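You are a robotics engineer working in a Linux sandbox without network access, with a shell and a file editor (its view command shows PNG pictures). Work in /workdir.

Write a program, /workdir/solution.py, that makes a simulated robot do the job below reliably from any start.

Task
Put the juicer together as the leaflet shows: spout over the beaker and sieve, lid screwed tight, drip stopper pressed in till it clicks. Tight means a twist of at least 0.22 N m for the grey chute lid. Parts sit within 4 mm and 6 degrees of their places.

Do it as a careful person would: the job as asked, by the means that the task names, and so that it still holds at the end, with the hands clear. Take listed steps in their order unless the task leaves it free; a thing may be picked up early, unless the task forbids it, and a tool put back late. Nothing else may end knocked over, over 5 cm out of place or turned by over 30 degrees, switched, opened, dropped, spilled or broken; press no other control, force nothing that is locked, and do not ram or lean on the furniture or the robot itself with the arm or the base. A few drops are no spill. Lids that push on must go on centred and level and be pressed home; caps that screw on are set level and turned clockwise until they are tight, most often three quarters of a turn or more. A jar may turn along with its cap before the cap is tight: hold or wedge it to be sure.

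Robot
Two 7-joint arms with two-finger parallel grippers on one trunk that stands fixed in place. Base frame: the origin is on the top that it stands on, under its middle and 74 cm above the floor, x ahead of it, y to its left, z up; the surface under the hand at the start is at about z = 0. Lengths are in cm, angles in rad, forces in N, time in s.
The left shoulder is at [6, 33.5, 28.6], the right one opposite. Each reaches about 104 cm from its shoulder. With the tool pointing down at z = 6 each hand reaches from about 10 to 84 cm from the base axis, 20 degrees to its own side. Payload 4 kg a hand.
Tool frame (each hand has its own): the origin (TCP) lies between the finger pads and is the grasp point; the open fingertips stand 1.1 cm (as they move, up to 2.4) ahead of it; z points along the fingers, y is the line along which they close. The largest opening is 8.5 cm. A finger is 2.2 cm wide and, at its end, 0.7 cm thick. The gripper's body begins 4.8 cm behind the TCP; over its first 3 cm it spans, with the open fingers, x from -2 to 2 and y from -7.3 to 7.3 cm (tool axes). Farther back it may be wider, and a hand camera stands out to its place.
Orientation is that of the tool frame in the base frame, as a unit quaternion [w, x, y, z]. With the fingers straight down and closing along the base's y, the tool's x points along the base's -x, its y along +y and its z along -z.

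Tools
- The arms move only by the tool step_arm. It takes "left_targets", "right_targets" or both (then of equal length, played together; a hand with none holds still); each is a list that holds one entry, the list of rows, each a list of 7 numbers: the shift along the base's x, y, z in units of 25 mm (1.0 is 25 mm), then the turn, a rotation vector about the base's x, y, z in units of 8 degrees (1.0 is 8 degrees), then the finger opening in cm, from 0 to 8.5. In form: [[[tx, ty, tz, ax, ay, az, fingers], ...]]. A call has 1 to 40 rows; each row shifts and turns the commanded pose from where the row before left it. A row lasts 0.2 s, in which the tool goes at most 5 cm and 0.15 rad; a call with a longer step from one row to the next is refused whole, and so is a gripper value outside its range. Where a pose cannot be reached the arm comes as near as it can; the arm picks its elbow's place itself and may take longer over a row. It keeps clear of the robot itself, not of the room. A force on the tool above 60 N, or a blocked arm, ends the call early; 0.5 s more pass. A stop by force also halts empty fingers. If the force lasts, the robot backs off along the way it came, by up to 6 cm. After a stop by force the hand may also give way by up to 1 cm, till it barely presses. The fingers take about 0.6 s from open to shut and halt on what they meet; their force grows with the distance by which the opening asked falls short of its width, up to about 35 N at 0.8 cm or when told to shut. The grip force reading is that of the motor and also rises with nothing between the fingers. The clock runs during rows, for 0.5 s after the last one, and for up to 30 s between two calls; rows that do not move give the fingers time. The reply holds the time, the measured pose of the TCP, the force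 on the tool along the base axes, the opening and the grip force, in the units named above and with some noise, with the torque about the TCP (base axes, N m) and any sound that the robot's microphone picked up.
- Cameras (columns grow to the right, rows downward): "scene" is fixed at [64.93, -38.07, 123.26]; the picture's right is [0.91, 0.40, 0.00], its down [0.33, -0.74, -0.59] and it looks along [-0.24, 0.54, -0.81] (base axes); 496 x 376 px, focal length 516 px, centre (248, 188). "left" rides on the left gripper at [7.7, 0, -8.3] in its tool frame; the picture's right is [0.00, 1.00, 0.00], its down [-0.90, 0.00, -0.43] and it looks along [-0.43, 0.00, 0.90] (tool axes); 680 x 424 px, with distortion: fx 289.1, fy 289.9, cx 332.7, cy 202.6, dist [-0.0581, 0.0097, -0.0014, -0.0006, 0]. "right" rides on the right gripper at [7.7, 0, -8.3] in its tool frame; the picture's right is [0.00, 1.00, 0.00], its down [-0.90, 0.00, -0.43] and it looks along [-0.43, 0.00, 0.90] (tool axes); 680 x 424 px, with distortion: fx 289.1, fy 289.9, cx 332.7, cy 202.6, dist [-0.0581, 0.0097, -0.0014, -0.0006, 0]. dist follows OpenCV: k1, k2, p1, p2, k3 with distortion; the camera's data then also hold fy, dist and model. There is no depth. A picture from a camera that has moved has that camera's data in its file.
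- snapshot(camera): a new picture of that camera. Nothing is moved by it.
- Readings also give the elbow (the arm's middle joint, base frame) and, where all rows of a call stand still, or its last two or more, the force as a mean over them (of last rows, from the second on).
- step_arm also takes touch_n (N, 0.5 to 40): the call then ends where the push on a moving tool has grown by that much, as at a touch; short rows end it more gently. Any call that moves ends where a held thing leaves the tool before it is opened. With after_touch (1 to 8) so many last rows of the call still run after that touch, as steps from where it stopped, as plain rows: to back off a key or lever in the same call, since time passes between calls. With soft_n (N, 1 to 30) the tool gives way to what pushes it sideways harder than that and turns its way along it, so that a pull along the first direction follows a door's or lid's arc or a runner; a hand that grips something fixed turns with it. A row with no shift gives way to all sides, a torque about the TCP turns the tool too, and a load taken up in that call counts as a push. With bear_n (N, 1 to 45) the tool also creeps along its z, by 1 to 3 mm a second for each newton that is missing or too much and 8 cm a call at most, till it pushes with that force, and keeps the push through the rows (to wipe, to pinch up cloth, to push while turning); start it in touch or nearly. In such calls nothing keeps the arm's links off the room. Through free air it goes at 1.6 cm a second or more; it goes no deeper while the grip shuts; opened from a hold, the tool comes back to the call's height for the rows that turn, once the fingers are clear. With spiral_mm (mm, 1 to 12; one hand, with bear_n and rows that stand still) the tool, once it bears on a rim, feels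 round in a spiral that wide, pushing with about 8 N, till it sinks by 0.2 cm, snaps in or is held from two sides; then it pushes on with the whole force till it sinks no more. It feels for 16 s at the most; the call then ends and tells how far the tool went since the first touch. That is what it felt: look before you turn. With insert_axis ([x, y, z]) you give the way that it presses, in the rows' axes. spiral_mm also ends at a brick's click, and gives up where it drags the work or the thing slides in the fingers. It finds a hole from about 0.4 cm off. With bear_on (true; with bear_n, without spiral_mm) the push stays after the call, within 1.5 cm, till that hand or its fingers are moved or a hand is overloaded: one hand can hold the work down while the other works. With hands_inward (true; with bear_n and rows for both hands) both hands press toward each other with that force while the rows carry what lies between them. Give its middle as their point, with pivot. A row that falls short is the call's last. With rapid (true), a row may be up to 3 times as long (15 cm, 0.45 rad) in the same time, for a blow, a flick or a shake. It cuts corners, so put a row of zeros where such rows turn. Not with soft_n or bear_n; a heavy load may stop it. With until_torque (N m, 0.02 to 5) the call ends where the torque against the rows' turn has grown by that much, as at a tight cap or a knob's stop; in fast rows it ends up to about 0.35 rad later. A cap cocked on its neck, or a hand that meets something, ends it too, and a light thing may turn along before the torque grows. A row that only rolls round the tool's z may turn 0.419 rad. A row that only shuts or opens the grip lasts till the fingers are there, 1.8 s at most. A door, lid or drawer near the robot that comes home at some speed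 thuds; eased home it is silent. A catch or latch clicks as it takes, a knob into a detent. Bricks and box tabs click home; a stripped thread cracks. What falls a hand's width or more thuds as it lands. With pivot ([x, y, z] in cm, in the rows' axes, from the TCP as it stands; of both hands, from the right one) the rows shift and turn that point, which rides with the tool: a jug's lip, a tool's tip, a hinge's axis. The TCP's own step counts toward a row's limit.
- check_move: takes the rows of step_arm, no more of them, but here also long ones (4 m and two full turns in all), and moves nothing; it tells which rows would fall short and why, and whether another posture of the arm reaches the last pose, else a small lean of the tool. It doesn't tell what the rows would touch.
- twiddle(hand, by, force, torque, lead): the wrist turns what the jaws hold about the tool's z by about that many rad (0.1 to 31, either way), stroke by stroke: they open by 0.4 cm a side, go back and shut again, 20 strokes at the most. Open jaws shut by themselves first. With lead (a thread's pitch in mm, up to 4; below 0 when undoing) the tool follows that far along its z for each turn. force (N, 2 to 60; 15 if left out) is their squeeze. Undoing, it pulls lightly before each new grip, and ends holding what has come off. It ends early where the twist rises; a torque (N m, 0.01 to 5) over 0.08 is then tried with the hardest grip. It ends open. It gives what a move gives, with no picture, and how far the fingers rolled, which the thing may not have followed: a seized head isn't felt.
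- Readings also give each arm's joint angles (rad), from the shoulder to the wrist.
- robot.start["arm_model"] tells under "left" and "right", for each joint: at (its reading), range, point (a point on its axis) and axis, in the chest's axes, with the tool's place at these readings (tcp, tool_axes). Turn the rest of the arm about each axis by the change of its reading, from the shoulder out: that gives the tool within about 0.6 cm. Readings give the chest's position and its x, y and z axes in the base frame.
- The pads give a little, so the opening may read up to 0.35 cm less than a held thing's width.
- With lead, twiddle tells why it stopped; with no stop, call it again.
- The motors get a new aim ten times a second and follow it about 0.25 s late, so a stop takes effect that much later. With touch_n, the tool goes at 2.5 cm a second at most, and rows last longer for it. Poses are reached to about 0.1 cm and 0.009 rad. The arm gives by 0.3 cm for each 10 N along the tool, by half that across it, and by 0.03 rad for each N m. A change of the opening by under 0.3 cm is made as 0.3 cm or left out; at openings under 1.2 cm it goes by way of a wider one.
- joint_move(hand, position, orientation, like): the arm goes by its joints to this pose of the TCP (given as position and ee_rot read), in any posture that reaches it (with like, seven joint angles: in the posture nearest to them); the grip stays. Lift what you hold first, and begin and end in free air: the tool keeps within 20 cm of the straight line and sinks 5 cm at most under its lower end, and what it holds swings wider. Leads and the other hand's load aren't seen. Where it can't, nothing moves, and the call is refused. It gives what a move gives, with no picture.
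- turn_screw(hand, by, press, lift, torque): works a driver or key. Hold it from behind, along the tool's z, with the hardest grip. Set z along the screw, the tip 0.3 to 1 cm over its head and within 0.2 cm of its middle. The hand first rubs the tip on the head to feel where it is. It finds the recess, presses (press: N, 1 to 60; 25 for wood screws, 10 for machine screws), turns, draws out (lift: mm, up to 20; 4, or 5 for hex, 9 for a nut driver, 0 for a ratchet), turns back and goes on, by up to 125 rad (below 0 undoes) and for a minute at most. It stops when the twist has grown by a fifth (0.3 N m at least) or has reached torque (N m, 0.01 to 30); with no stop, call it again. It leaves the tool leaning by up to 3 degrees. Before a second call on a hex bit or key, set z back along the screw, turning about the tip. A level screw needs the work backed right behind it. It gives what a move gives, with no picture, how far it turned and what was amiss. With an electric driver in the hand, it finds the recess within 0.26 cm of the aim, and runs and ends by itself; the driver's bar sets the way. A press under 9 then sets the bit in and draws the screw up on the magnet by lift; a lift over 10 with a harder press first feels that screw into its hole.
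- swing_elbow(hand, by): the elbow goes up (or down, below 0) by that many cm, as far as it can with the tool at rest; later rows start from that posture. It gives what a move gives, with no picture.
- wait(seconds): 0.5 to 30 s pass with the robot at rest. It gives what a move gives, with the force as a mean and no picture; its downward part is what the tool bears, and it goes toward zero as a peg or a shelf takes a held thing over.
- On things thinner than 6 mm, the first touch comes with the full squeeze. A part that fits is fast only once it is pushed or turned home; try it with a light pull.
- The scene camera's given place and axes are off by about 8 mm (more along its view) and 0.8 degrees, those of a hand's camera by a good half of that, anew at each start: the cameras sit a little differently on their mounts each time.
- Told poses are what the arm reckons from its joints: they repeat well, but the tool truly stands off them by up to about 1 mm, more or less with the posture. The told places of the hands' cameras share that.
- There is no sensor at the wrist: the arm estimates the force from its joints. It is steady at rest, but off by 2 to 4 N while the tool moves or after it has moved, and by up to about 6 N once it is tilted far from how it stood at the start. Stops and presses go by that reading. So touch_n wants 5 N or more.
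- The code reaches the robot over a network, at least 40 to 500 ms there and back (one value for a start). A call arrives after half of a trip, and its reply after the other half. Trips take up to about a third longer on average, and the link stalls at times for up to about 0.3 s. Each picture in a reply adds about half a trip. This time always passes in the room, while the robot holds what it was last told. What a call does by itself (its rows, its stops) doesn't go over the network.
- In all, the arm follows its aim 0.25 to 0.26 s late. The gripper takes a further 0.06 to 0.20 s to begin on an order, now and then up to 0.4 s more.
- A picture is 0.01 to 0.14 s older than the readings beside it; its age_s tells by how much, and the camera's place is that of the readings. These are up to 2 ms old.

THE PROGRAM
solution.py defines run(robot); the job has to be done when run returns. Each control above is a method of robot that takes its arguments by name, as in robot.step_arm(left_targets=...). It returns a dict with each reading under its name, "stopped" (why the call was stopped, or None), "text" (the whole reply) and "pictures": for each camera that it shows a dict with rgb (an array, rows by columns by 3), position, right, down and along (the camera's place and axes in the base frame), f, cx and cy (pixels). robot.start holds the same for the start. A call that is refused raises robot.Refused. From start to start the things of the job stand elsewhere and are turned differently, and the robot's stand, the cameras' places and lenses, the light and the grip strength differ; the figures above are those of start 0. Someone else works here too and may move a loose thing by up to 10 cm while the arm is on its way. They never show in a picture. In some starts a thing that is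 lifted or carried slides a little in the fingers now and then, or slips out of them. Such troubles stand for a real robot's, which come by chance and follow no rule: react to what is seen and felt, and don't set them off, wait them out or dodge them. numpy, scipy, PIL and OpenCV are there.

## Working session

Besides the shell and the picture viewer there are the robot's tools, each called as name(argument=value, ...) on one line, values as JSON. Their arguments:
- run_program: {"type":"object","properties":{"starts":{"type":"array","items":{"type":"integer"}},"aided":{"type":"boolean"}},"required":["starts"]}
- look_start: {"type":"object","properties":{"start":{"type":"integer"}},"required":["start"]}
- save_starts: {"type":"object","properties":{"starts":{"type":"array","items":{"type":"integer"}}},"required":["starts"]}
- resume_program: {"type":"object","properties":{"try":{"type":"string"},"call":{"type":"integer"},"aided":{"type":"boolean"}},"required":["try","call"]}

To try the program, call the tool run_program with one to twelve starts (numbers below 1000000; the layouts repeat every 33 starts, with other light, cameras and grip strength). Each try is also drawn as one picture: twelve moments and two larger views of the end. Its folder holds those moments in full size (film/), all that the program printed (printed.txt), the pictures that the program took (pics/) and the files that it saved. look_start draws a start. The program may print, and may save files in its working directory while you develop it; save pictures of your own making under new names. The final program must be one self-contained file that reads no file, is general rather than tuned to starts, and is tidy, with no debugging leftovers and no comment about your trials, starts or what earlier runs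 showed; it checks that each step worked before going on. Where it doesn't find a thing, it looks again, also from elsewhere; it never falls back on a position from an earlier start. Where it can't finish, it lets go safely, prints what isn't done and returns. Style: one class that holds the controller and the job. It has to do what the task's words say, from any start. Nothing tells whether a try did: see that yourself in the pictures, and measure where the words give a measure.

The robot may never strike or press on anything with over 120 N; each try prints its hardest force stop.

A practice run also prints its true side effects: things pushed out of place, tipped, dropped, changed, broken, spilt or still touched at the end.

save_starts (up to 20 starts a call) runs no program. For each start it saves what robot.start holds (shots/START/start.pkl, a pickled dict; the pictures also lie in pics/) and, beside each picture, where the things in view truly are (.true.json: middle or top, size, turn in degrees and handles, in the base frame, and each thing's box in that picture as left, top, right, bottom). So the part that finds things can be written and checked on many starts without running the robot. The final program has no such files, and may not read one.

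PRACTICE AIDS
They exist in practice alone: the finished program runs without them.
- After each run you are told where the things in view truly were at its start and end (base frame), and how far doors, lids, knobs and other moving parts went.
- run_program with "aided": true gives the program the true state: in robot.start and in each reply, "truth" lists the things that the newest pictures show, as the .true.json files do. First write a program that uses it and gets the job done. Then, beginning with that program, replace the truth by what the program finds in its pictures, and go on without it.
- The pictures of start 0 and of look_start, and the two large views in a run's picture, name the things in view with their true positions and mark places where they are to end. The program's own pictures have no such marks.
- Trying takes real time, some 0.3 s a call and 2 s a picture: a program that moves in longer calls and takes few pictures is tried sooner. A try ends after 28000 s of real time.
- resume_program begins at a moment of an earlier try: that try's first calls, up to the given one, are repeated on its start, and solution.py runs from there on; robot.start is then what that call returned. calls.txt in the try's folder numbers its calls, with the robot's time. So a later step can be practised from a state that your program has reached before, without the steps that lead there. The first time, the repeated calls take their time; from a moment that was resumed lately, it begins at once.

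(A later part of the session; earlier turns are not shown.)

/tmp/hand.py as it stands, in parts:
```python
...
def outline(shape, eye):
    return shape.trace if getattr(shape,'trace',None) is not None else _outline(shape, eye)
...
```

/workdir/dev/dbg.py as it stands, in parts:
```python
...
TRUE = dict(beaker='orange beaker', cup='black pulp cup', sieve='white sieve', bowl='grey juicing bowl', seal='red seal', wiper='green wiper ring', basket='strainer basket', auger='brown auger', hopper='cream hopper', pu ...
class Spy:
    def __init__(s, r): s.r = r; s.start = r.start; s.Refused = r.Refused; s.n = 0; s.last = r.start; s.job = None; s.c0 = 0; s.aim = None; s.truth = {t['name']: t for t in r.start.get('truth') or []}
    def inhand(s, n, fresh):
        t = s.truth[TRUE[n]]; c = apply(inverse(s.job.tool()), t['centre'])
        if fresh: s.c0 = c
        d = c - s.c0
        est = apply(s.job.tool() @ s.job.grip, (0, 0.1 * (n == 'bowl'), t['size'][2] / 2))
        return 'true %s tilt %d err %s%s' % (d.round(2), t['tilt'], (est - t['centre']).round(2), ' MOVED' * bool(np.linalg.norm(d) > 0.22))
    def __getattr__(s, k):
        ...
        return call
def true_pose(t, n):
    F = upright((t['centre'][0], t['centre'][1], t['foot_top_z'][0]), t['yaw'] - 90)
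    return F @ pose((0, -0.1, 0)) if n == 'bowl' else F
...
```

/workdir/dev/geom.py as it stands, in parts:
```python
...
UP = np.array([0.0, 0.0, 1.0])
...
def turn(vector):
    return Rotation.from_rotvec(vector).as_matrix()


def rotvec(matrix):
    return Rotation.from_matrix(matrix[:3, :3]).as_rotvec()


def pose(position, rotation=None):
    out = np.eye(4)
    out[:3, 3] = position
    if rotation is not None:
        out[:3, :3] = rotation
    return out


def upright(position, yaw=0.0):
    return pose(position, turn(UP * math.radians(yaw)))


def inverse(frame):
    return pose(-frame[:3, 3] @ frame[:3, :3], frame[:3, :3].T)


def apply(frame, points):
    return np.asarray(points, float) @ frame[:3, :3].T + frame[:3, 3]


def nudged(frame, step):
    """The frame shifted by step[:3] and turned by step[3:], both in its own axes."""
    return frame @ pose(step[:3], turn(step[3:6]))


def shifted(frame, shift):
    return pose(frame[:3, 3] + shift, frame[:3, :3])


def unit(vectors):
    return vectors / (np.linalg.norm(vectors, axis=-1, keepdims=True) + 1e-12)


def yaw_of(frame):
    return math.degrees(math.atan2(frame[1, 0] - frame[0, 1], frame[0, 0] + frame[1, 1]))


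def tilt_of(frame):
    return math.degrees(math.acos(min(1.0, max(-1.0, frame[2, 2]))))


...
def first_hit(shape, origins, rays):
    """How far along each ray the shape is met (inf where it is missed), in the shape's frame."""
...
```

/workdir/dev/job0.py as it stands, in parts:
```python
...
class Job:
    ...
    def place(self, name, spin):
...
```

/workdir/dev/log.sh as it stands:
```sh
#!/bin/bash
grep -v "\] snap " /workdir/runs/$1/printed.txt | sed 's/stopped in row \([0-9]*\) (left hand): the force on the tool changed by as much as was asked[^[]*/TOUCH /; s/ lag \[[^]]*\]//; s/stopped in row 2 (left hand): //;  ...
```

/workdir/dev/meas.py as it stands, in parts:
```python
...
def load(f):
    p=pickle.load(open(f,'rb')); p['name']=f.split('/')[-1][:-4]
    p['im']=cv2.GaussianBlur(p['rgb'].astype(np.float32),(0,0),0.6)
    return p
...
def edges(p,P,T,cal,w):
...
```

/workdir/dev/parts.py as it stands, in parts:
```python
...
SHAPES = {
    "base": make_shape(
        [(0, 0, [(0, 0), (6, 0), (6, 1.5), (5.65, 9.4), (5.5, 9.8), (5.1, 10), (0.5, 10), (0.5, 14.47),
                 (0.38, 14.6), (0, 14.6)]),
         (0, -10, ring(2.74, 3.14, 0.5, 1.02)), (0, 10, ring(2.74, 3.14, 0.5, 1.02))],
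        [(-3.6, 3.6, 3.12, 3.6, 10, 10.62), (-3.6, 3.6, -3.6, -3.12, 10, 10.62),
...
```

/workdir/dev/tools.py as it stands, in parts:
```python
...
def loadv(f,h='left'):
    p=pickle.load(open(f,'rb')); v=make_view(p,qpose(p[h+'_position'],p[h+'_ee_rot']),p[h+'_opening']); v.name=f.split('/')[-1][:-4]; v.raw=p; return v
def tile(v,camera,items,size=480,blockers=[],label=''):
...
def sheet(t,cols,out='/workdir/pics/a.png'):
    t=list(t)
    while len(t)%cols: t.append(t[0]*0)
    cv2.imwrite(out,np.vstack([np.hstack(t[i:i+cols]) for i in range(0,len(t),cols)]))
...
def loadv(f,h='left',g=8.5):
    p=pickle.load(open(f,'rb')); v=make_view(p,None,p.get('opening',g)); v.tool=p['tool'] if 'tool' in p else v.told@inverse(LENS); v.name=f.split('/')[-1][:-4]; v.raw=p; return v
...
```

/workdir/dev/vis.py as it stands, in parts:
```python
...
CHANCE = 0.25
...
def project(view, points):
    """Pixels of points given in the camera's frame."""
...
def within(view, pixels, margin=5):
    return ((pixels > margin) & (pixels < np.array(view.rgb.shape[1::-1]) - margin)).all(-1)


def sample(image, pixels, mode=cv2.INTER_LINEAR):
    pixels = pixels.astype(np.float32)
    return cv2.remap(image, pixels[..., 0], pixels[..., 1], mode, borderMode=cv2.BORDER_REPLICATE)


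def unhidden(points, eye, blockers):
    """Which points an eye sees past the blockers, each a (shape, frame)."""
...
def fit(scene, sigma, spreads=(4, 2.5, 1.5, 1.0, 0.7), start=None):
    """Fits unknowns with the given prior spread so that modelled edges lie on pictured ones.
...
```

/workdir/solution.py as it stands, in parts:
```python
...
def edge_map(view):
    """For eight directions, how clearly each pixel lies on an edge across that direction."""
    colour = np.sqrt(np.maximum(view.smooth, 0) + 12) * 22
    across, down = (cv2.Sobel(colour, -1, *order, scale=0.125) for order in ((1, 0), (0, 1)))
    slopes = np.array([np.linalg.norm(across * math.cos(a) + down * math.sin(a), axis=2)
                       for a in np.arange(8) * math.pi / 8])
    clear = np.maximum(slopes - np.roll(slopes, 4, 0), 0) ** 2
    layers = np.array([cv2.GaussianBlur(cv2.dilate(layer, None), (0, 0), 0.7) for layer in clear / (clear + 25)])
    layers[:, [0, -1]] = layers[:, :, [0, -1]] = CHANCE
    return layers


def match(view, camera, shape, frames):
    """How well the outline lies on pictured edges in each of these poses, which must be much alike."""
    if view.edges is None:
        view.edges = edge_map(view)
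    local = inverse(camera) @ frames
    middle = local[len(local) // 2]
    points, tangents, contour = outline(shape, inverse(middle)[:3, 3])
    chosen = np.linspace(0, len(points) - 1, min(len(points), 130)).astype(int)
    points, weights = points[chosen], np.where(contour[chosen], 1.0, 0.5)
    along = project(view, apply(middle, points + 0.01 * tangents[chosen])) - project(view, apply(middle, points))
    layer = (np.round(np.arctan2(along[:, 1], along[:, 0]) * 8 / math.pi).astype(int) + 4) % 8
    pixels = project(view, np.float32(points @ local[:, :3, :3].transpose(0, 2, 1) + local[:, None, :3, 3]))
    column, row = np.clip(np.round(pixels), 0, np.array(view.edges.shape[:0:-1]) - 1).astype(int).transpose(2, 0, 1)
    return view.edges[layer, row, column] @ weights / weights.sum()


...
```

View /workdir/runs/018_start103/film.png

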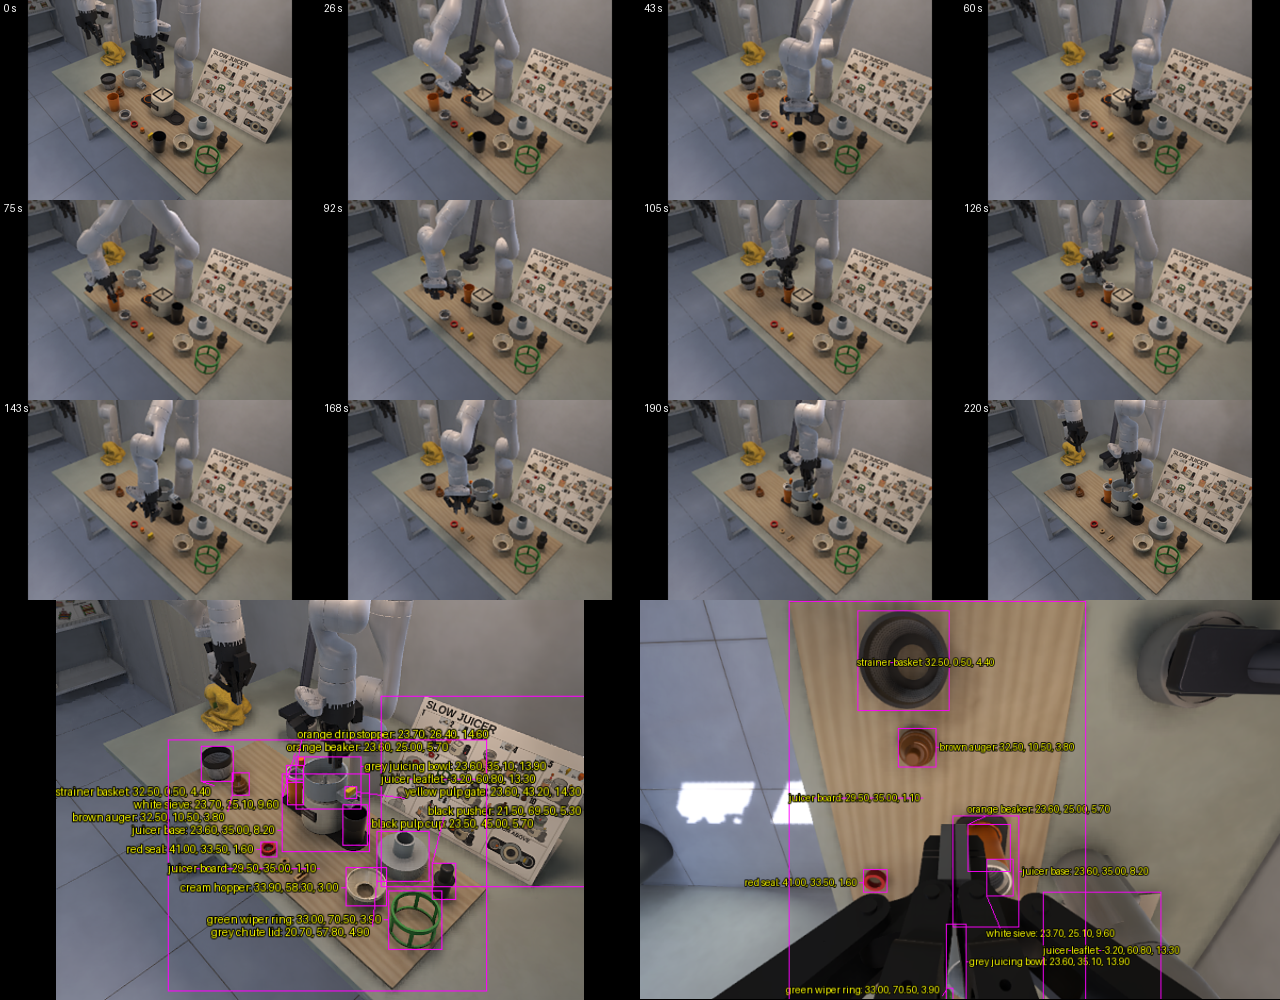

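```bash
cd /workdir && for s in 102 105 106 108; do echo == $s; dev/log.sh 016_start$s 250 | awk '/^seal plan/,/^wiper plan/' | grep -v "   fit\|   off" | tail -n +8 | sed -E 's/ yaw -?[0-9.]+//; s/ j4 [0-9.]+ j7 -?[0-9.]+//; s/ Mz -?[0-9.]+//; s/it sank and bears again, or is held from two sides/SANK/; s/the left tool went since the first touch//' | cut -c1-175; done
```

```text
== 102
   FOUND {'name': 'red seal', 'centre': [34.3, 38.4, 1.6], 'size': [3.6, 3.6, 1.3], 'yaw': 94.0, 'tilt': 0, 'foot_top_z': [0.9, 2.2]}
seal plan 0.82 11.81 lean -4 yaws -161 -165
  [121] 178s l  [34.36, 38.45, 14.74] tilt 4.1 F [-0.9, 0.1, 1.1] g 5.25 0.0  
  [123] 180s l  [34.33, 38.31, 5.41] tilt 4.1 F [-0.4, -1.0, 1.7] g 5.25 0.1  
  [125] 182s l {'touch_n': 8} [34.34, 38.4, 3.81] tilt 3.7 F [-0.7, -1.7, 0.5] g 5.25 0.1  
  [126] 182s l  [34.35, 38.39, 3.86] tilt 3.7 F [-0.6, -2.8, 2.0] g 3.31 2.0  
   grip seal [-0.03  0.06  0.06] [-0.  -0.1  0. ] 0.76 true [0. 0. 0.] tilt 0 err [ 0.03 -0.1  -0.12]
  [128] 184s l  [34.37, 38.39, 6.86] tilt 3.6 F [-0.8, -2.1, 0.9] g 3.31 1.5  
  [129] 186s l  [23.6, 35.07, 19.43] tilt 3.6 F [0.1, -1.7, 1.5] g 3.31 1.9  
   grip seal [-0.03 -0.06  0.03] [ 0.  -0.4  0. ] 0.80 | [-0.07 -0.06  0.11] p-0.6 0.81 | [-0.12 -0.06  0.19] p-1.9 0.86 true [0.05 0.01 0.07] tilt 0 err [-0.07 -0.06 -0.08]
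  [131] 189s l {'touch_n': 7} [23.81, 35.09, 16.65] tilt 3.2 F [-1.2, -2.3, -0.4] g 3.48 5.8  
  [132] 190s l  [23.81, 35.1, 16.66] tilt 3.1 F [-1.2, -2.2, -0.4] g 3.48 33.2  
  [133] 192s l {'touch_n': 7} [23.73, 35.11, 15.96] tilt 3.2 F [-0.7, -1.9, 2.9] g 3.48 33.6 TOUCH 
   short 0.86
  [134] 196s l {'bear_n': 25, 'spiral_mm': 3} [23.63, 35.09, 15.05] tilt 3.8 F [-1.1, -0.8, 2.8] g 3.48 32.4 SANK [': [-0.09, -0
   short -0.05
   grip seal [-0.01 -0.04 -0.02] [-0.1 -0.   0. ] 0.75 | [ 0.01 -0.04 -0.05] p0.0 0.77 | [ 0.01 -0.04 -0.05] p0.1 0.76 true [ 0.02  0.01 -0.01] tilt 0 err [-0.02 -0.06 -0.11]
  [136] 198s l  [23.63, 35.09, 15.05] tilt 3.8 F [-0.9, -0.6, 2.0] g 4.29 0.1  
  [137] 200s l  [23.62, 35.05, 22.04] tilt 3.6 F [-1.7, -0.5, 0.9] g 4.29 0.1  
   RESULT seal [-0.05  0.07 -0.03] 0.6 -164.9 0.94
   true seal [23.5, 35.1, 12.8] tilt 0 [12.1, 13.4]
wiper plan 0.0 5.67 lean 0 yaws -120 -180
== 105
  [120] 199s l  [23.7, 35.14, 19.41] tilt 4.1 F [2.5, -1.5, -0.7] g 3.23 3.9  
   grip seal [ 0.01 -0.03  0.03] [ 0.  -0.3 -0. ] 0.72 | [-0.03 -0.03  0.09] p-0.5 0.72 | [-0.14 -0.03  0.26] p-2.1 0.77 true [ 0.06 -0.07  0.05] tilt 0 err [-0.09 -0.04 -0.03
  [122] 203s l {'touch_n': 7} [23.81, 35.25, 16.67] tilt 3.7 F [0.9, -1.9, 1.0] g 3.46 6.3  
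  [123] 204s l  [23.8, 35.25, 16.66] tilt 3.7 F [1.0, -1.9, 1.0] g 3.46 39.0  
  [124] 206s l {'touch_n': 7} [23.77, 35.24, 16.04] tilt 3.7 F [1.9, -2.7, 0.9] g 3.46 38.5 TOUCH 
   short 0.94
  [125] 223s l {'bear_n': 25, 'spiral_mm': 3} [23.93, 34.94, 15.45] tilt 6.6 F [1.5, 8.5, 5.5] g 3.46 38.5  [': [0.13, -0.31, -0.59]']
   short 0.37
   grip seal [ 0.03 -0.06  0.01] [-0.  -0.6  0. ] 0.50 | [ 0.19 -0.06 -0.28] p-1.0 0.65 SLID | [ 0.09 -0.06 -0.08] p-5.5 0.72 true [ 0.02 -0.04 -0.  ] tilt 8 err [0.13 0.08 0.
  [127] 226s l  [23.91, 34.94, 15.45] tilt 6.4 F [2.7, -0.8, -0.4] g 4.29 0.1  
  [128] 227s l  [23.99, 34.61, 19.18] tilt 6.3 F [3.1, -1.0, 0.9] g 4.29 0.1  
  [129] 229s l  [23.74, 35.08, 17.82] tilt 6.6 F [4.0, -0.8, -0.4] g 2.28 0.0  
  [130] 231s l {'touch_n': 6} [23.75, 35.02, 16.2] tilt 6.8 F [3.1, -2.8, 0.2] g 2.28 0.1 TOUCH 
  [131] 233s l {'bear_n': 25} [23.66, 35.05, 15.87] tilt 6.4 F [-2.9, -3.2, 25.7] g 2.38 1.8  
   pressed 0.08
  [132] 235s l  [23.62, 35.07, 22.2] tilt 6.3 F [3.4, -1.8, -0.9] g 2.28 0.2  
   RESULT seal [ 0.02 -0.1  -0.03] 3.3 -166.6 0.92
   true seal [23.6, 34.9, 12.8] tilt 2 [12.1, 13.5]
wiper plan 0.0 5.67 lean 0 yaws -120 -180
== 106
  [120] 211s l  [23.66, 35.03, 19.46] tilt 4.0 F [-1.3, -1.2, -1.8] g 3.31 1.8  
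   grip seal [-0.03 -0.04  0.  ] [-0.  -0.5  0. ] 0.83 | [-0.04 -0.04  0.01] p-0.5 0.83 | [-0.07 -0.04  0.08] p-1.5 0.86 true [-0.01  0.04  0.03] tilt 0 err [-0.06 -0.02  0.03
  [122] 214s l {'touch_n': 7} [23.83, 35.17, 16.92] tilt 3.2 F [-0.3, -1.4, -1.2] g 3.48 6.4  
  [123] 215s l  [23.83, 35.19, 16.94] tilt 3.2 F [-0.4, -1.4, -1.2] g 3.48 38.0  
  [124] 217s l {'touch_n': 7} [23.89, 35.18, 16.23] tilt 3.2 F [-0.5, -0.4, 1.4] g 3.48 38.4 TOUCH 
   short 1.02
  [125] 229s l {'bear_n': 25, 'spiral_mm': 3} [23.75, 34.96, 15.17] tilt 4.6 F [-1.1, -0.8, 1.3] g 3.48 38.1 SANK [': [-0.14, -
   short -0.04
   grip seal [-0.03 -0.03 -0.05] [-0.1  0.2  0. ] 0.78 | [-0.   -0.03 -0.09] p0.3 0.79 | [ 0.01 -0.02 -0.12] p0.9 0.80 true [ 0.    0.1  -0.06] tilt 0 err [-0.09  0.03 -0.  ]
  [127] 231s l  [23.8, 34.96, 15.17] tilt 4.6 F [1.6, -1.0, -1.4] g 4.28 0.1  
  [128] 233s l  [23.77, 34.99, 22.16] tilt 4.5 F [0.7, -0.4, -2.9] g 4.28 0.1  
   RESULT seal [ 0.06 -0.06 -0.01] 0.9 -165.6 0.94
   true seal [23.6, 34.9, 12.8] tilt 0 [12.1, 13.4]
wiper plan 0.0 5.67 lean 0 yaws -120 -180
== 108
  [121] 205s l  [23.68, 35.0, 19.46] tilt 3.9 F [-1.2, -0.1, 0.3] g 3.24 2.8  
   grip seal [-0.03 -0.03  0.03] [ 0.  -0.4 -0. ] 0.73 | [-0.1  -0.01  0.13] p-0.7 0.74 | [-0.18 -0.02  0.27] p-2.2 0.80 true [0.02 0.03 0.07] tilt 0 err [-0.19 -0.01 -0.02]
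  [123] 209s l {'touch_n': 7} [23.68, 35.07, 16.79] tilt 3.2 F [0.2, 0.5, 0.1] g 3.47 5.2  
  [124] 210s l  [23.68, 35.07, 16.78] tilt 3.2 F [0.1, 0.5, 0.1] g 3.47 30.8  
  [125] 212s l {'touch_n': 7} [23.75, 35.14, 16.08] tilt 3.6 F [-0.3, 0.7, 1.0] g 3.47 29.8 TOUCH 
   short 0.96
  [126] 220s l {'bear_n': 25, 'spiral_mm': 3} [23.57, 35.05, 15.04] tilt 3.6 F [-1.1, -0.7, 1.5] g 3.47 29.7 SANK [': [-0.1, -0.
   short -0.08
   grip seal [-0.02  0.01 -0.05] [-0.  -0.2  0. ] 0.71 | [ 0.03  0.01 -0.12] p-0.1 0.74 | [ 0.02  0.01 -0.11] p-0.4 0.74 true [-0.1   0.06 -0.04] tilt 0 err [-0.05  0.02 -0.05
  [128] 222s l  [23.62, 35.06, 15.04] tilt 3.6 F [0.1, -0.4, 1.2] g 4.29 0.1  
  [129] 223s l  [23.6, 35.01, 22.04] tilt 3.4 F [-0.9, -0.1, -1.8] g 4.29 0.1  
   RESULT seal [-0.02  0.   -0.06] 0.6 -164.9 0.94
   true seal [23.6, 35.0, 12.8] tilt 0 [12.1, 13.4]
wiper plan 0.0 5.67 lean 0 yaws -120 -180
```

```bash
cd /workdir && cat > /tmp/col.py <<'E'
exec(open('/workdir/dev/tools.py').read())
src=open('/workdir/dev/dbg.py').read(); exec(src[:src.index('class Spy')]); exec(src[src.index('def true_pose'):])
def surface(shape, eye):
    ahead = unit(shape.middle - eye)
    side = unit(np.cross(ahead, (0.3, 0.5, 0.1)))
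    grid = np.mgrid[-1:1:17j, -1:1:17j].reshape(2, -1).T * shape.reach * 0.8
    rays = unit(shape.middle + grid @ (side, np.cross(ahead, side)) - eye)
    hits = first_hit(shape, eye, rays)
    return (eye + rays * hits[:, None])[np.isfinite(hits)]
def tone(rgb):
    l=np.log(rgb+12.0); return np.stack([l[...,0]-l[...,1], l[...,2]-l[...,1], l.mean(-1)],-1)
runs=sorted(glob.glob('runs/016_*'))+['runs/011_start0','runs/011_start21']
R={}; T=[]
for r in runs:
    V=[loadv(r+'/v%03d.pkl'%n) for n in (3,5,7)]
    T.append(cv2.resize(np.uint8(V[1].rgb[:,:,::-1]),None,fx=.55,fy=.55,interpolation=cv2.INTER_AREA))
    W=V[0].state['where']
    for n,F in W.items():
        c=[]
        for v in V:
            P=apply(F,surface(SHAPES[n],apply(inverse(F),v.told[:3,3]))); px=project(v,apply(inverse(v.told),P))
            ok=within(v,px)&unhidden(P,v.told[:3,3],[(v.hand,v.tool)]+[(SHAPES[m],G) for m,G in W.items() if m!=n])
            if ok.sum(): c.append(sample(v.smooth,px[ok][None])[0])
        R.setdefault(n,[]).append(np.median(tone(np.vstack(c)),0))
    g=np.mgrid[15:45:1.,-4:74:1.].reshape(2,-1).T; P=np.c_[g,np.full(len(g),.9)]
    c=[]
    for v in V:
        px=project(v,apply(inverse(v.told),P)); ok=within(v,px); c.append(sample(v.smooth,px[ok][None])[0])
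    R.setdefault('board',[]).append(np.median(tone(np.vstack(c)),0))
    R.setdefault('image',[]).append(np.median(tone(np.vstack([v.smooth[:280].reshape(-1,3) for v in V])),0))
B=np.array(R['board'])
for n,a in R.items():
    a=np.array(a); print('%-8s'%n,a.mean(0).round(2),a.std(0).round(2),'  rel board',(a-B).mean(0).round(2),(a-B).std(0).round(2))
sheet(T,4)
E
python3 /tmp/col.py
```

```text
base     [ 0.09 -0.13  4.92] [0.05 0.04 0.11]   rel board [-0.04  0.06  0.04] [0.   0.   0.04]
beaker   [ 0.62 -0.72  4.2 ] [0.05 0.06 0.1 ]   rel board [ 0.48 -0.53 -0.67] [0.01 0.04 0.04]
cup      [ 0.06 -0.01  3.7 ] [0.05 0.04 0.11]   rel board [-0.07  0.18 -1.17] [0.01 0.01 0.05]
sieve    [ 0.07 -0.05  4.77] [0.05 0.04 0.12]   rel board [-0.07  0.14 -0.11] [0.   0.   0.06]
bowl     [ 0.02 -0.02  4.76] [0.05 0.04 0.1 ]   rel board [-0.12  0.17 -0.11] [0.   0.   0.03]
gate     [ 0.2  -0.84  4.69] [0.05 0.11 0.13]   rel board [ 0.06 -0.66 -0.18] [0.01 0.08 0.08]
stopper  [ 0.51 -0.6   4.77] [0.07 0.07 0.13]   rel board [ 0.37 -0.41 -0.11] [0.03 0.06 0.07]
seal     [ 0.82 -0.12  4.52] [0.12 0.04 0.09]   rel board [ 0.69  0.07 -0.36] [0.09 0.01 0.05]
wiper    [-0.3  -0.47  4.45] [0.08 0.11 0.06]   rel board [-0.43 -0.28 -0.42] [0.11 0.08 0.08]
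basket   [ 0.07 -0.04  4.17] [0.05 0.04 0.09]   rel board [-0.06  0.14 -0.7 ] [0.   0.   0.04]
auger    [ 0.4  -0.39  4.28] [0.06 0.05 0.1 ]   rel board [ 0.27 -0.2  -0.59] [0.01 0.01 0.03]
lid      [ 0.03 -0.03  5.  ] [0.05 0.04 0.1 ]   rel board [-0.11  0.16  0.13] [0.   0.   0.02]
hopper   [ 0.1  -0.15  5.09] [0.05 0.04 0.1 ]   rel board [-0.03  0.04  0.21] [0.   0.   0.03]
pusher   [ 0.07 -0.06  3.93] [0.05 0.04 0.11]   rel board [-0.06  0.13 -0.94] [0.   0.01 0.05]
board    [ 0.13 -0.19  4.88] [0.05 0.04 0.09]   rel board [0. 0. 0.] [0. 0. 0.]
image    [ 0.01 -0.06  4.91] [0.05 0.04 0.09]   rel board [-0.12  0.13  0.03] [0.   0.   0.02]
```

View /workdir/pics/a.png

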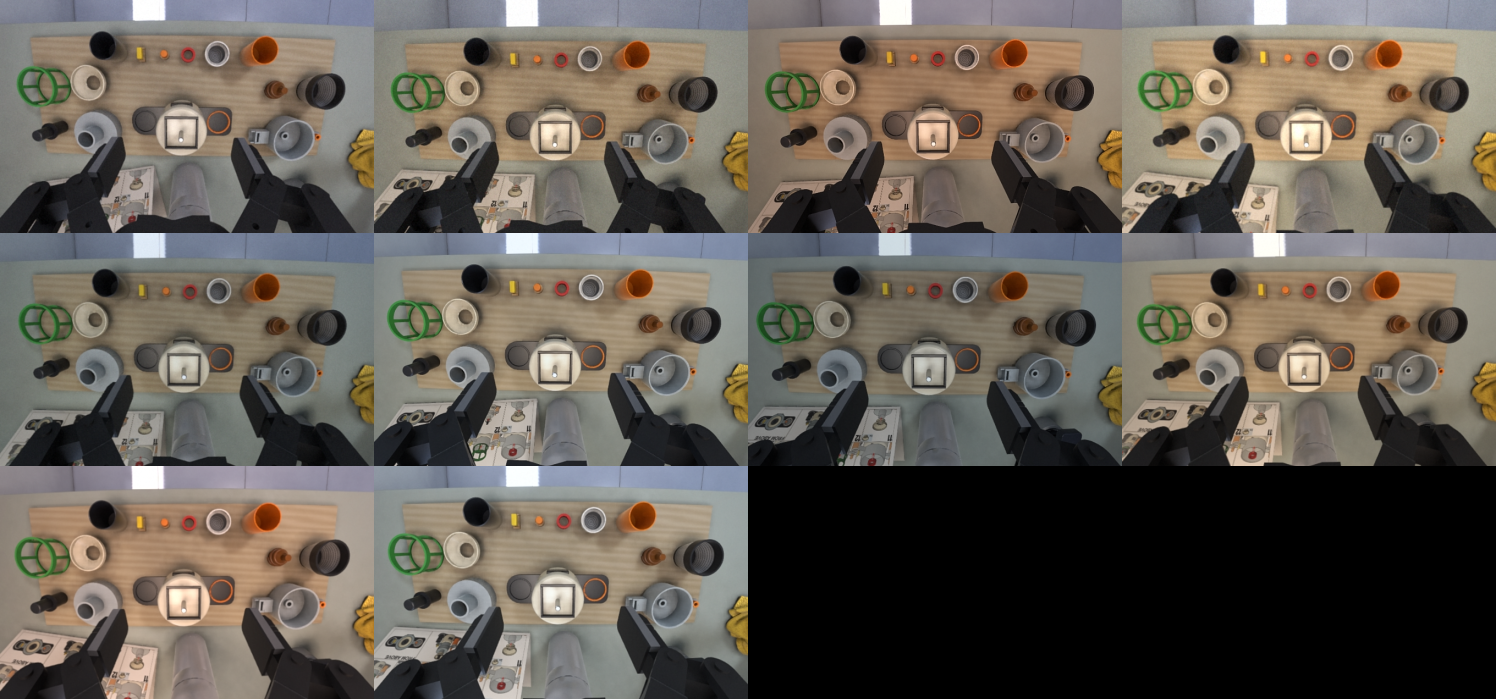

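```bash
cd /workdir && cat > dev/search.py <<'E'


def tones(rgb):
    """Colours as logarithms: red over green, blue over green, and brightness."""
    logs = np.log(np.maximum(rgb, 0) + 12.0)
    return np.stack([logs[..., 0] - logs[..., 1], logs[..., 2] - logs[..., 1], logs.mean(-1)], -1)


def likeness(seen, colour):
    """From 0 to 1, how like the colour the white-balanced tones are."""
    spread = 0.07 + 0.25 * math.hypot(*colour[:2])
    return np.exp(-0.5 * (((seen - colour) / (spread, spread, 0.55)) ** 2).sum(-1))


def surface(shape, eye):
    """Up to 40 points spread over the side of the shape that an eye sees."""
    ahead = unit(shape.middle - eye)
    side = unit(np.cross(ahead, (0.3, 0.5, 0.1)))
    grid = np.mgrid[-1:1:15j, -1:1:15j].reshape(2, -1).T * shape.reach * 0.8
    rays = unit(shape.middle + grid @ (side, np.cross(ahead, side)) - eye)
    hits = first_hit(shape, eye, rays)
    met = np.isfinite(hits)
    return thinned(eye + rays[met] * hits[met, None], 40)


def thinned(items, count):
    return items[np.linspace(0, len(items) - 1, min(len(items), count)).astype(int)]


def edge_map(view):
    """For eight directions, how clearly each pixel lies on an edge across that direction."""
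    if view.edges is None:
        colour = np.sqrt(np.maximum(view.smooth, 0) + 12) * 22
        across, down = (cv2.Sobel(colour, -1, *order, scale=0.125) for order in ((1, 0), (0, 1)))
        slopes = np.array([np.linalg.norm(across * math.cos(a) + down * math.sin(a), axis=2)
                           for a in np.arange(8) * math.pi / 8])
        clear = np.maximum(slopes - np.roll(slopes, 4, 0), 0) ** 2
        view.edges = np.array([cv2.GaussianBlur(cv2.dilate(x, None), (0, 0), 0.7) for x in clear / (clear + 25)])
        view.edges[:, blind(view)] = CHANCE
    return view.edges


def blind(view):
    """The pixels that show nothing of the room: the gripper and the picture's border."""
    height, width = view.rgb.shape[:2]
    pixels = np.mgrid[0:height:4, 0:width:4][::-1].transpose(1, 2, 0) + 1.5
    lens = np.array([(view.focal[0], 0, view.centre[0]), (0, view.focal[1], view.centre[1]), (0, 0, 1)])
    flat = cv2.undistortPoints(pixels.reshape(-1, 1, 2), lens, np.array(view.dist, float))[:, 0]
    local = inverse(view.tool) @ view.told
    hits = first_hit(view.hand, local[:3, 3], unit(np.c_[flat, np.ones(len(flat))]) @ local[:3, :3].T)
    mask = cv2.resize(np.uint8(np.isfinite(hits)).reshape(pixels.shape[:2]), (width, height)) > 0
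    mask[[0, -1]] = mask[:, [0, -1]] = True
    return mask


def pixels_of(view, local, points):
    """Row and column of each point in each of the poses, which are given in the camera's frame."""
    pixels = project(view, np.float32(points @ local[:, :3, :3].transpose(0, 2, 1) + local[:, None, :3, 3]))
    return tuple(np.clip(np.round(pixels[..., ::-1]), 0, np.array(view.rgb.shape[:2]) - 1).astype(int).transpose(2, 0, 1))


def match(view, camera, shape, frames):
    """How well the outline lies on pictured edges in each of these poses, which must be much alike."""
    local = inverse(camera) @ frames
    middle = local[len(local) // 2]
    points, tangents, contour = (thinned(items, 130) for items in outline(shape, inverse(middle)[:3, 3]))
    weights = np.where(contour, 1.0, 0.5)
    along = project(view, apply(middle, points + 0.01 * tangents)) - project(view, apply(middle, points))
    layer = (np.round(np.arctan2(along[:, 1], along[:, 0]) * 8 / math.pi).astype(int) + 4) % 8
    return edge_map(view)[(layer, *pixels_of(view, local, points))] @ weights / weights.sum()


def resting_poses(shape, is_round):
    """The ways in which the shape can lie on a level top at height 0, its middle over the origin; upright first."""
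    points, poses = shape.edges[:, 0] - shape.middle, []
    for around in (0,) if is_round else (0, 90):
        turns = [turn((0, a, 0)) @ turn(UP * math.radians(around)) for a in np.radians(np.arange(360))]
        heights = np.array([-(points @ rotation[2]).min() for rotation in turns])
        for a in range(1, 180) if around else range(181):
            if heights[a] <= heights[np.arange(a - 6, a + 7)].min():
                poses.append(pose(UP * heights[a] - turns[a] @ shape.middle, turns[a]))
    return poses


def candidates(views, shape, colour, poses, centres, step, count=6):
    """The likeliest places of a shape in any of the poses, within 3 cm of the centres.

    views: (view, camera, white-balanced tones) each.
    """
    side = np.arange(-round(3 / step), round(3 / step) + 1) * step
    offsets = np.array([(x, y, 0) for x in side for y in side])
    paints = [np.where(blind(view), 0.0, likeness(seen, colour)) for view, _, seen in views]
    found = []
    for centre in centres:
        watching = [(view, camera, paint) for (view, camera, _), paint in zip(views, paints)
                    if within(view, project(view, apply(inverse(camera), centre)), -15)]
        for frame in poses if watching else ():
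            frames = np.tile(shifted(frame, centre), (len(offsets), 1, 1))
            frames[:, :3, 3] += offsets
            shares = []
            for view, camera, paint in watching:
                points = surface(shape, apply(inverse(shifted(frame, centre)), camera[:3, 3]))
                shares.append(paint[pixels_of(view, inverse(camera) @ frames, points)].sum(1) / max(1, len(points)))
            if np.max(shares) < 0.15:
                break
            scores = sum((match(view, camera, shape, frames) - CHANCE) * np.sqrt(share)
                         for (view, camera, _), share in zip(watching, shares)) / math.sqrt(len(watching))
            found.append((scores.max(), frames[scores.argmax()]))
    best = []
    for _, frame in sorted(found, key=lambda entry: -entry[0]):
        near = [np.linalg.norm(apply(frame, shape.middle) - apply(other, shape.middle)) < 1.5 for other in best]
        alike = [np.linalg.norm(rotvec(inverse(other) @ frame)) < 0.6 for other in best]
        if len(best) < count and sum(near) < 3 and not np.logical_and(near, alike).any():
            best.append(frame)
    return best
E
cat >> dev/parts.py <<'E'

# Tones, as against the middle tone of the room.
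COLOURS = {
    "base": (0.08, -0.07, 0.0), "beaker": (0.6, -0.66, -0.6), "cup": (0.05, 0.04, -1.2), "sieve": (0.05, 0.01, 0.0),
    "bowl": (0.0, 0.04, -0.14), "gate": (0.18, -0.8, -0.2), "stopper": (0.55, -0.6, -0.2), "seal": (0.82, -0.06, -0.4),
    "wiper": (-0.38, -0.45, -0.45), "basket": (0.06, 0.01, -0.8), "auger": (0.39, -0.33, -0.62),
    "lid": (0.01, 0.03, 0.0), "hopper": (0.09, -0.09, 0.18), "pusher": (0.06, 0.01, -1.0),
}
E
cat > /tmp/det.py <<'E'
exec(open('/workdir/dev/tools.py').read())
exec(open('/workdir/dev/search.py').read())
import time
for n,sh in SHAPES.items(): print(n,[(round(tilt_of(F)),apply(F,sh.middle)[2].round(2)) for F in resting_poses(sh,n not in('gate','bowl','base'))])
def judge(VV,n,F,others,sig):
    sh=SHAPES[n]; mid=pose(sh.middle*UP); place=lambda x: nudged(F@mid,x)@inverse(mid)
    x,shares=fit(lambda x:[(v,c,sh,place(x),others) for v,c,_ in VV],sig,(3,2,1.2))
    F=place(x); L=[];N=[]
    for v,c,t in VV:
        P=apply(F,surface(sh,apply(inverse(F),c[:3,3]))); px=project(v,apply(inverse(c),P))
        ok=within(v,px)&unhidden(P,c[:3,3],[(v.hand,v.tool)]+others); N.append(ok.mean())
        L.append(likeness(sample(t,px[None])[0],COLOURS[n])[ok].mean() if ok.any() else 0)
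    N=np.array(N)+1e-9
    return F,shares@N/N.sum(),np.array(L)@N/N.sum(),N.max()
for r in sys.argv[1:]:
    V=[loadv('runs/'+r+'/v%03d.pkl'%n) for n in (3,5,7)]
    W=V[0].state['where']; mount=loadv('runs/'+r+'/v019.pkl').state['mount']
    white=np.median(np.vstack([tones(v.smooth)[~blind(v)] for v in V]),0); print(r,white)
    cs=np.array([(x,y,0.9) for x in np.arange(11,52,6) for y in np.arange(-13,86,6)])
    known={}
    for n in sorted(SHAPES,key=lambda n:-SHAPES[n].reach):
        VV=[(v,v.told if n=='base' else nudged(v.told,mount),tones(v.smooth)-white) for v in V]
        t=time.time(); yaws={'base':range(0,180,20),'bowl':range(0,360,30),'gate':range(0,180,30)}.get(n,(0,))
        C=candidates(VV,SHAPES[n],COLOURS[n],[upright((0,0,0),a+7) for a in yaws],cs,0.375)
        t1=time.time()-t; out=[]
        for F in C:
            F,s,l,vis=judge(VV,n,F,[(SHAPES[m],G) for m,G in known.items()],[1,1,0.2,1e-4,1e-4,0.2 if len(yaws)>1 else 1e-4])
            e=np.linalg.norm((F-W[n])[:3,3]); out.append('%s%.2f/%.2f/%.1f'%('*%.2f,%d:'%(e,yaw_of(F)) if e<1 else '',s,l,vis))
        known[n]=W[n]
        print('%-8s %.1fs %.1fs'%(n,t1,time.time()-t-t1),'  '.join(out))
E
python3 /tmp/det.py 016_start103 016_start107
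```

```text
base [(0, np.float64(7.3)), (93, np.float64(5.75)), (137, np.float64(5.6)), (137, np.float64(5.6))]
beaker [(0, np.float64(4.2)), (88, np.float64(2.75)), (180, np.float64(4.2))]
cup [(0, np.float64(4.2)), (88, np.float64(2.75)), (180, np.float64(4.2))]
sieve [(0, np.float64(1.45)), (62, np.float64(2.49)), (180, np.float64(1.45))]
bowl [(0, np.float64(2.6)), (90, np.float64(5.4)), (180, np.float64(2.6))]
gate [(0, np.float64(1.78)), (86, np.float64(1.26)), (180, np.float64(1.78)), (80, np.float64(0.52))]
stopper [(0, np.float64(1.2)), (63, np.float64(0.89)), (90, np.float64(0.85)), (180, np.float64(1.2))]
seal [(0, np.float64(0.64)), (90, np.float64(1.8)), (180, np.float64(0.64))]
wiper [(0, np.float64(3.0)), (90, np.float64(4.88)), (180, np.float64(3.0))]
basket [(0, np.float64(3.5)), (79, np.float64(3.87)), (180, np.float64(3.5))]
auger [(0, np.float64(2.9)), (112, np.float64(1.78)), (180, np.float64(2.9))]
lid [(0, np.float64(4.0)), (129, np.float64(4.3)), (180, np.float64(4.0))]
hopper [(0, np.float64(2.1)), (62, np.float64(3.37)), (180, np.float64(2.1))]
pusher [(0, np.float64(4.4)), (84, np.float64(2.22)), (180, np.float64(4.4))]
016_start103 [ 0.113 -0.118  4.849]
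base     17.4s 0.7s *0.41,0:0.69/0.71/1.0  *0.38,90:0.55/0.71/1.0  *0.41,179:0.68/0.69/1.0  0.33/0.69/1.0  0.32/0.69/1.0  0.29/0.68/1.0
bowl     23.8s 0.6s *0.09,0:0.77/0.77/1.0  *0.11,-176:0.58/0.76/1.0  *0.07,98:0.51/0.73/1.0  *0.32,1:0.56/0.75/1.0  0.34/0.17/0.9  0.37/0.32/0.4
lid      1.3s 0.4s *0.24,7:0.75/0.78/1.0  0.39/0.66/0.8  0.58/0.24/0.2  0.31/0.61/0.9  0.26/0.16/0.8  0.29/0.33/1.0
wiper    0.6s 0.4s *0.23,7:0.81/0.65/1.0  0.26/0.17/1.0  0.24/0.15/1.0  0.25/0.09/1.0  0.21/0.08/1.0  0.21/0.10/1.0
basket   1.3s 0.3s *0.10,7:0.87/0.70/1.0  0.35/0.49/1.0  0.31/0.54/0.9  0.37/0.32/0.8  0.31/0.30/1.0  0.34/0.21/1.0
hopper   1.5s 0.3s *0.17,7:0.79/0.93/1.0  0.40/0.54/1.0  0.41/0.35/0.1  0.55/0.20/0.5  0.36/0.68/1.0  0.25/0.46/1.0
beaker   0.6s 0.2s *0.09,7:0.74/0.49/1.0  0.49/0.07/1.0  0.40/0.17/1.0  0.40/0.08/0.9  0.34/0.16/1.0  0.31/0.07/1.0
cup      0.9s 0.2s 0.56/0.56/1.0  *0.32,7:0.48/0.22/1.0  0.49/0.12/1.0  0.41/0.32/1.0  0.39/0.18/1.0  0.25/0.32/1.0
pusher   1.1s 0.2s *0.21,7:0.80/0.64/1.0  0.46/0.29/1.0  0.46/0.58/1.0  0.49/0.45/0.5  0.40/0.23/0.5  0.44/0.14/0.8
sieve    1.2s 0.3s *0.11,7:0.76/0.74/1.0  0.55/0.36/1.0  0.42/0.37/0.5  0.50/0.51/1.0  0.41/0.54/0.7  0.53/0.25/1.0
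auger    1.0s 0.2s *0.18,7:0.83/0.69/1.0  0.35/0.17/1.0  0.46/0.05/0.9  0.48/0.20/1.0  0.36/0.17/1.0  0.45/0.32/0.6
seal     0.5s 0.1s *0.17,7:0.83/0.64/1.0  *0.79,6:0.50/0.45/1.0  0.29/0.03/1.0  0.14/0.03/1.0
gate     1.0s 0.2s *0.14,1:0.65/0.54/1.0  *0.38,177:0.65/0.49/1.0  0.39/0.24/1.0  0.41/0.20/1.0  0.44/0.19/1.0  0.44/0.19/1.0
stopper  0.6s 0.1s *0.10,7:0.79/0.79/1.0  0.85/0.28/0.1  0.23/0.00/0.0  0.00/0.39/0.1  0.59/0.07/1.0  0.54/0.17/0.6
016_start107 [-0.057 -0.007  4.679]
base     17.0s 0.7s *0.79,0:0.68/0.72/1.0  *0.79,179:0.68/0.71/1.0  *0.77,89:0.54/0.74/1.0  0.32/0.72/1.0  0.27/0.72/1.0  0.33/0.72/1.0
bowl     23.4s 0.6s *0.17,0:0.76/0.77/1.0  *0.13,-177:0.58/0.75/1.0  *0.20,100:0.49/0.74/1.0  0.28/0.62/1.0  *0.37,-177:0.49/0.75/1.0  0.37/0.54/1.0
lid      1.5s 0.3s *0.10,7:0.74/0.75/1.0  0.38/0.65/0.7  0.86/0.12/0.2  0.28/0.17/1.0  0.30/0.58/0.9  0.23/0.28/0.9
wiper    0.6s 0.4s *0.09,7:0.78/0.64/1.0  0.35/0.05/1.0  0.26/0.20/1.0  0.23/0.15/1.0  0.24/0.10/1.0  0.25/0.08/1.0
basket   1.3s 0.3s *0.15,7:0.85/0.68/1.0  0.33/0.50/1.0  0.28/0.46/1.0  0.36/0.29/0.8  0.27/0.35/1.0  0.44/0.10/1.0
hopper   1.4s 0.3s *0.10,7:0.85/0.94/1.0  0.34/0.54/1.0  0.47/0.43/0.2  0.52/0.20/0.5  0.30/0.36/0.8  0.33/0.69/1.0
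beaker   0.6s 0.2s *0.14,7:0.57/0.45/1.0  0.47/0.07/1.0  0.41/0.17/1.0  0.36/0.07/1.0  0.27/0.14/1.0  0.33/0.02/0.9
cup      0.9s 0.2s 0.48/0.60/1.0  0.49/0.57/1.0  *0.13,7:0.50/0.32/1.0  0.44/0.12/1.0  0.37/0.18/0.9  0.32/0.36/1.0
pusher   1.1s 0.2s *0.03,7:0.77/0.66/1.0  0.45/0.29/1.0  0.43/0.59/1.0  0.41/0.41/0.6  0.44/0.32/1.0  0.52/0.18/0.6
sieve    1.3s 0.3s *0.16,7:0.81/0.71/1.0  0.47/0.37/1.0  0.39/0.43/0.5  0.44/0.54/1.0  0.37/0.30/0.7  0.40/0.81/1.0
auger    0.9s 0.2s *0.17,7:0.84/0.70/1.0  0.36/0.15/1.0  0.49/0.05/1.0  0.48/0.16/1.0  0.35/0.15/1.0  0.44/0.29/0.6
seal     0.5s 0.1s *0.17,7:0.82/0.65/1.0  *0.78,7:0.54/0.47/1.0  0.24/0.07/1.0  0.18/0.11/1.0
gate     0.9s 0.2s *0.06,0:0.67/0.53/1.0  *0.06,178:0.66/0.53/1.0  0.38/0.32/1.0  *0.54,-5:0.54/0.46/1.0  0.45/0.18/1.0  0.38/0.64/1.0
stopper  0.6s 0.1s *0.05,7:0.74/0.77/1.0  0.33/0.25/0.1  0.00/0.27/0.0  0.00/0.32/0.1  0.54/0.06/1.0  0.52/0.19/0.5
```

```bash
cd /workdir && cat > /tmp/mv.py <<'E'
import pickle,glob,sys,numpy as np
src=open('/workdir/dev/dbg.py').read(); exec(src[:src.index('class Spy')])
for r in sorted(glob.glob('runs/016_*'))+['runs/011_start0','runs/011_start21']:
    first={}; done=set(); prev=None
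    for f in sorted(glob.glob(r+'/v*.pkl')):
        p=pickle.load(open(f,'rb')); h=p['state']['held']
        if h: done.add(TRUE[h])
        for t in p['truth']:
            n=t['name']
            if n not in TRUE.values() or n in done: continue
            c=np.array(t['centre']); first.setdefault(n,(c,f)); 
            if np.linalg.norm(c-first[n][0])>0.6:
                print(r[5:],n,'moved',(c-first[n][0]).round(1),'between',first[n][1][-8:-4],f[-8:-4],'tool',prev.round(0),'->',p['tool'][:3,3].round(0),'parts taken so far',len(done)); done.add(n)
            first[n]=(first[n][0],f)
        prev=p['tool'][:3,3]
E
python3 /tmp/mv.py
```

```text
016_start101 grey juicing bowl moved [3.7 2.6 0. ] between v064 v066 tool [20. 12. 18.] -> [20. 12. 10.] parts taken so far 3
016_start102 red seal moved [-5.8  4.2  0. ] between v114 v116 tool [41. 34. 15.] -> [41. 34.  5.] parts taken so far 6
016_start103 grey chute lid moved [ 2.  -2.4  0. ] between v200 v202 tool [21. 58. 20.] -> [21. 58. 12.] parts taken so far 10
016_start104 grey juicing bowl moved [-1.5  3.4  0. ] between v064 v066 tool [20. 12. 18.] -> [20. 12. 10.] parts taken so far 3
016_start107 white sieve moved [-5.1  0.9  0. ] between v049 v051 tool [41. 27. 15.] -> [41. 27.  7.] parts taken so far 2
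```

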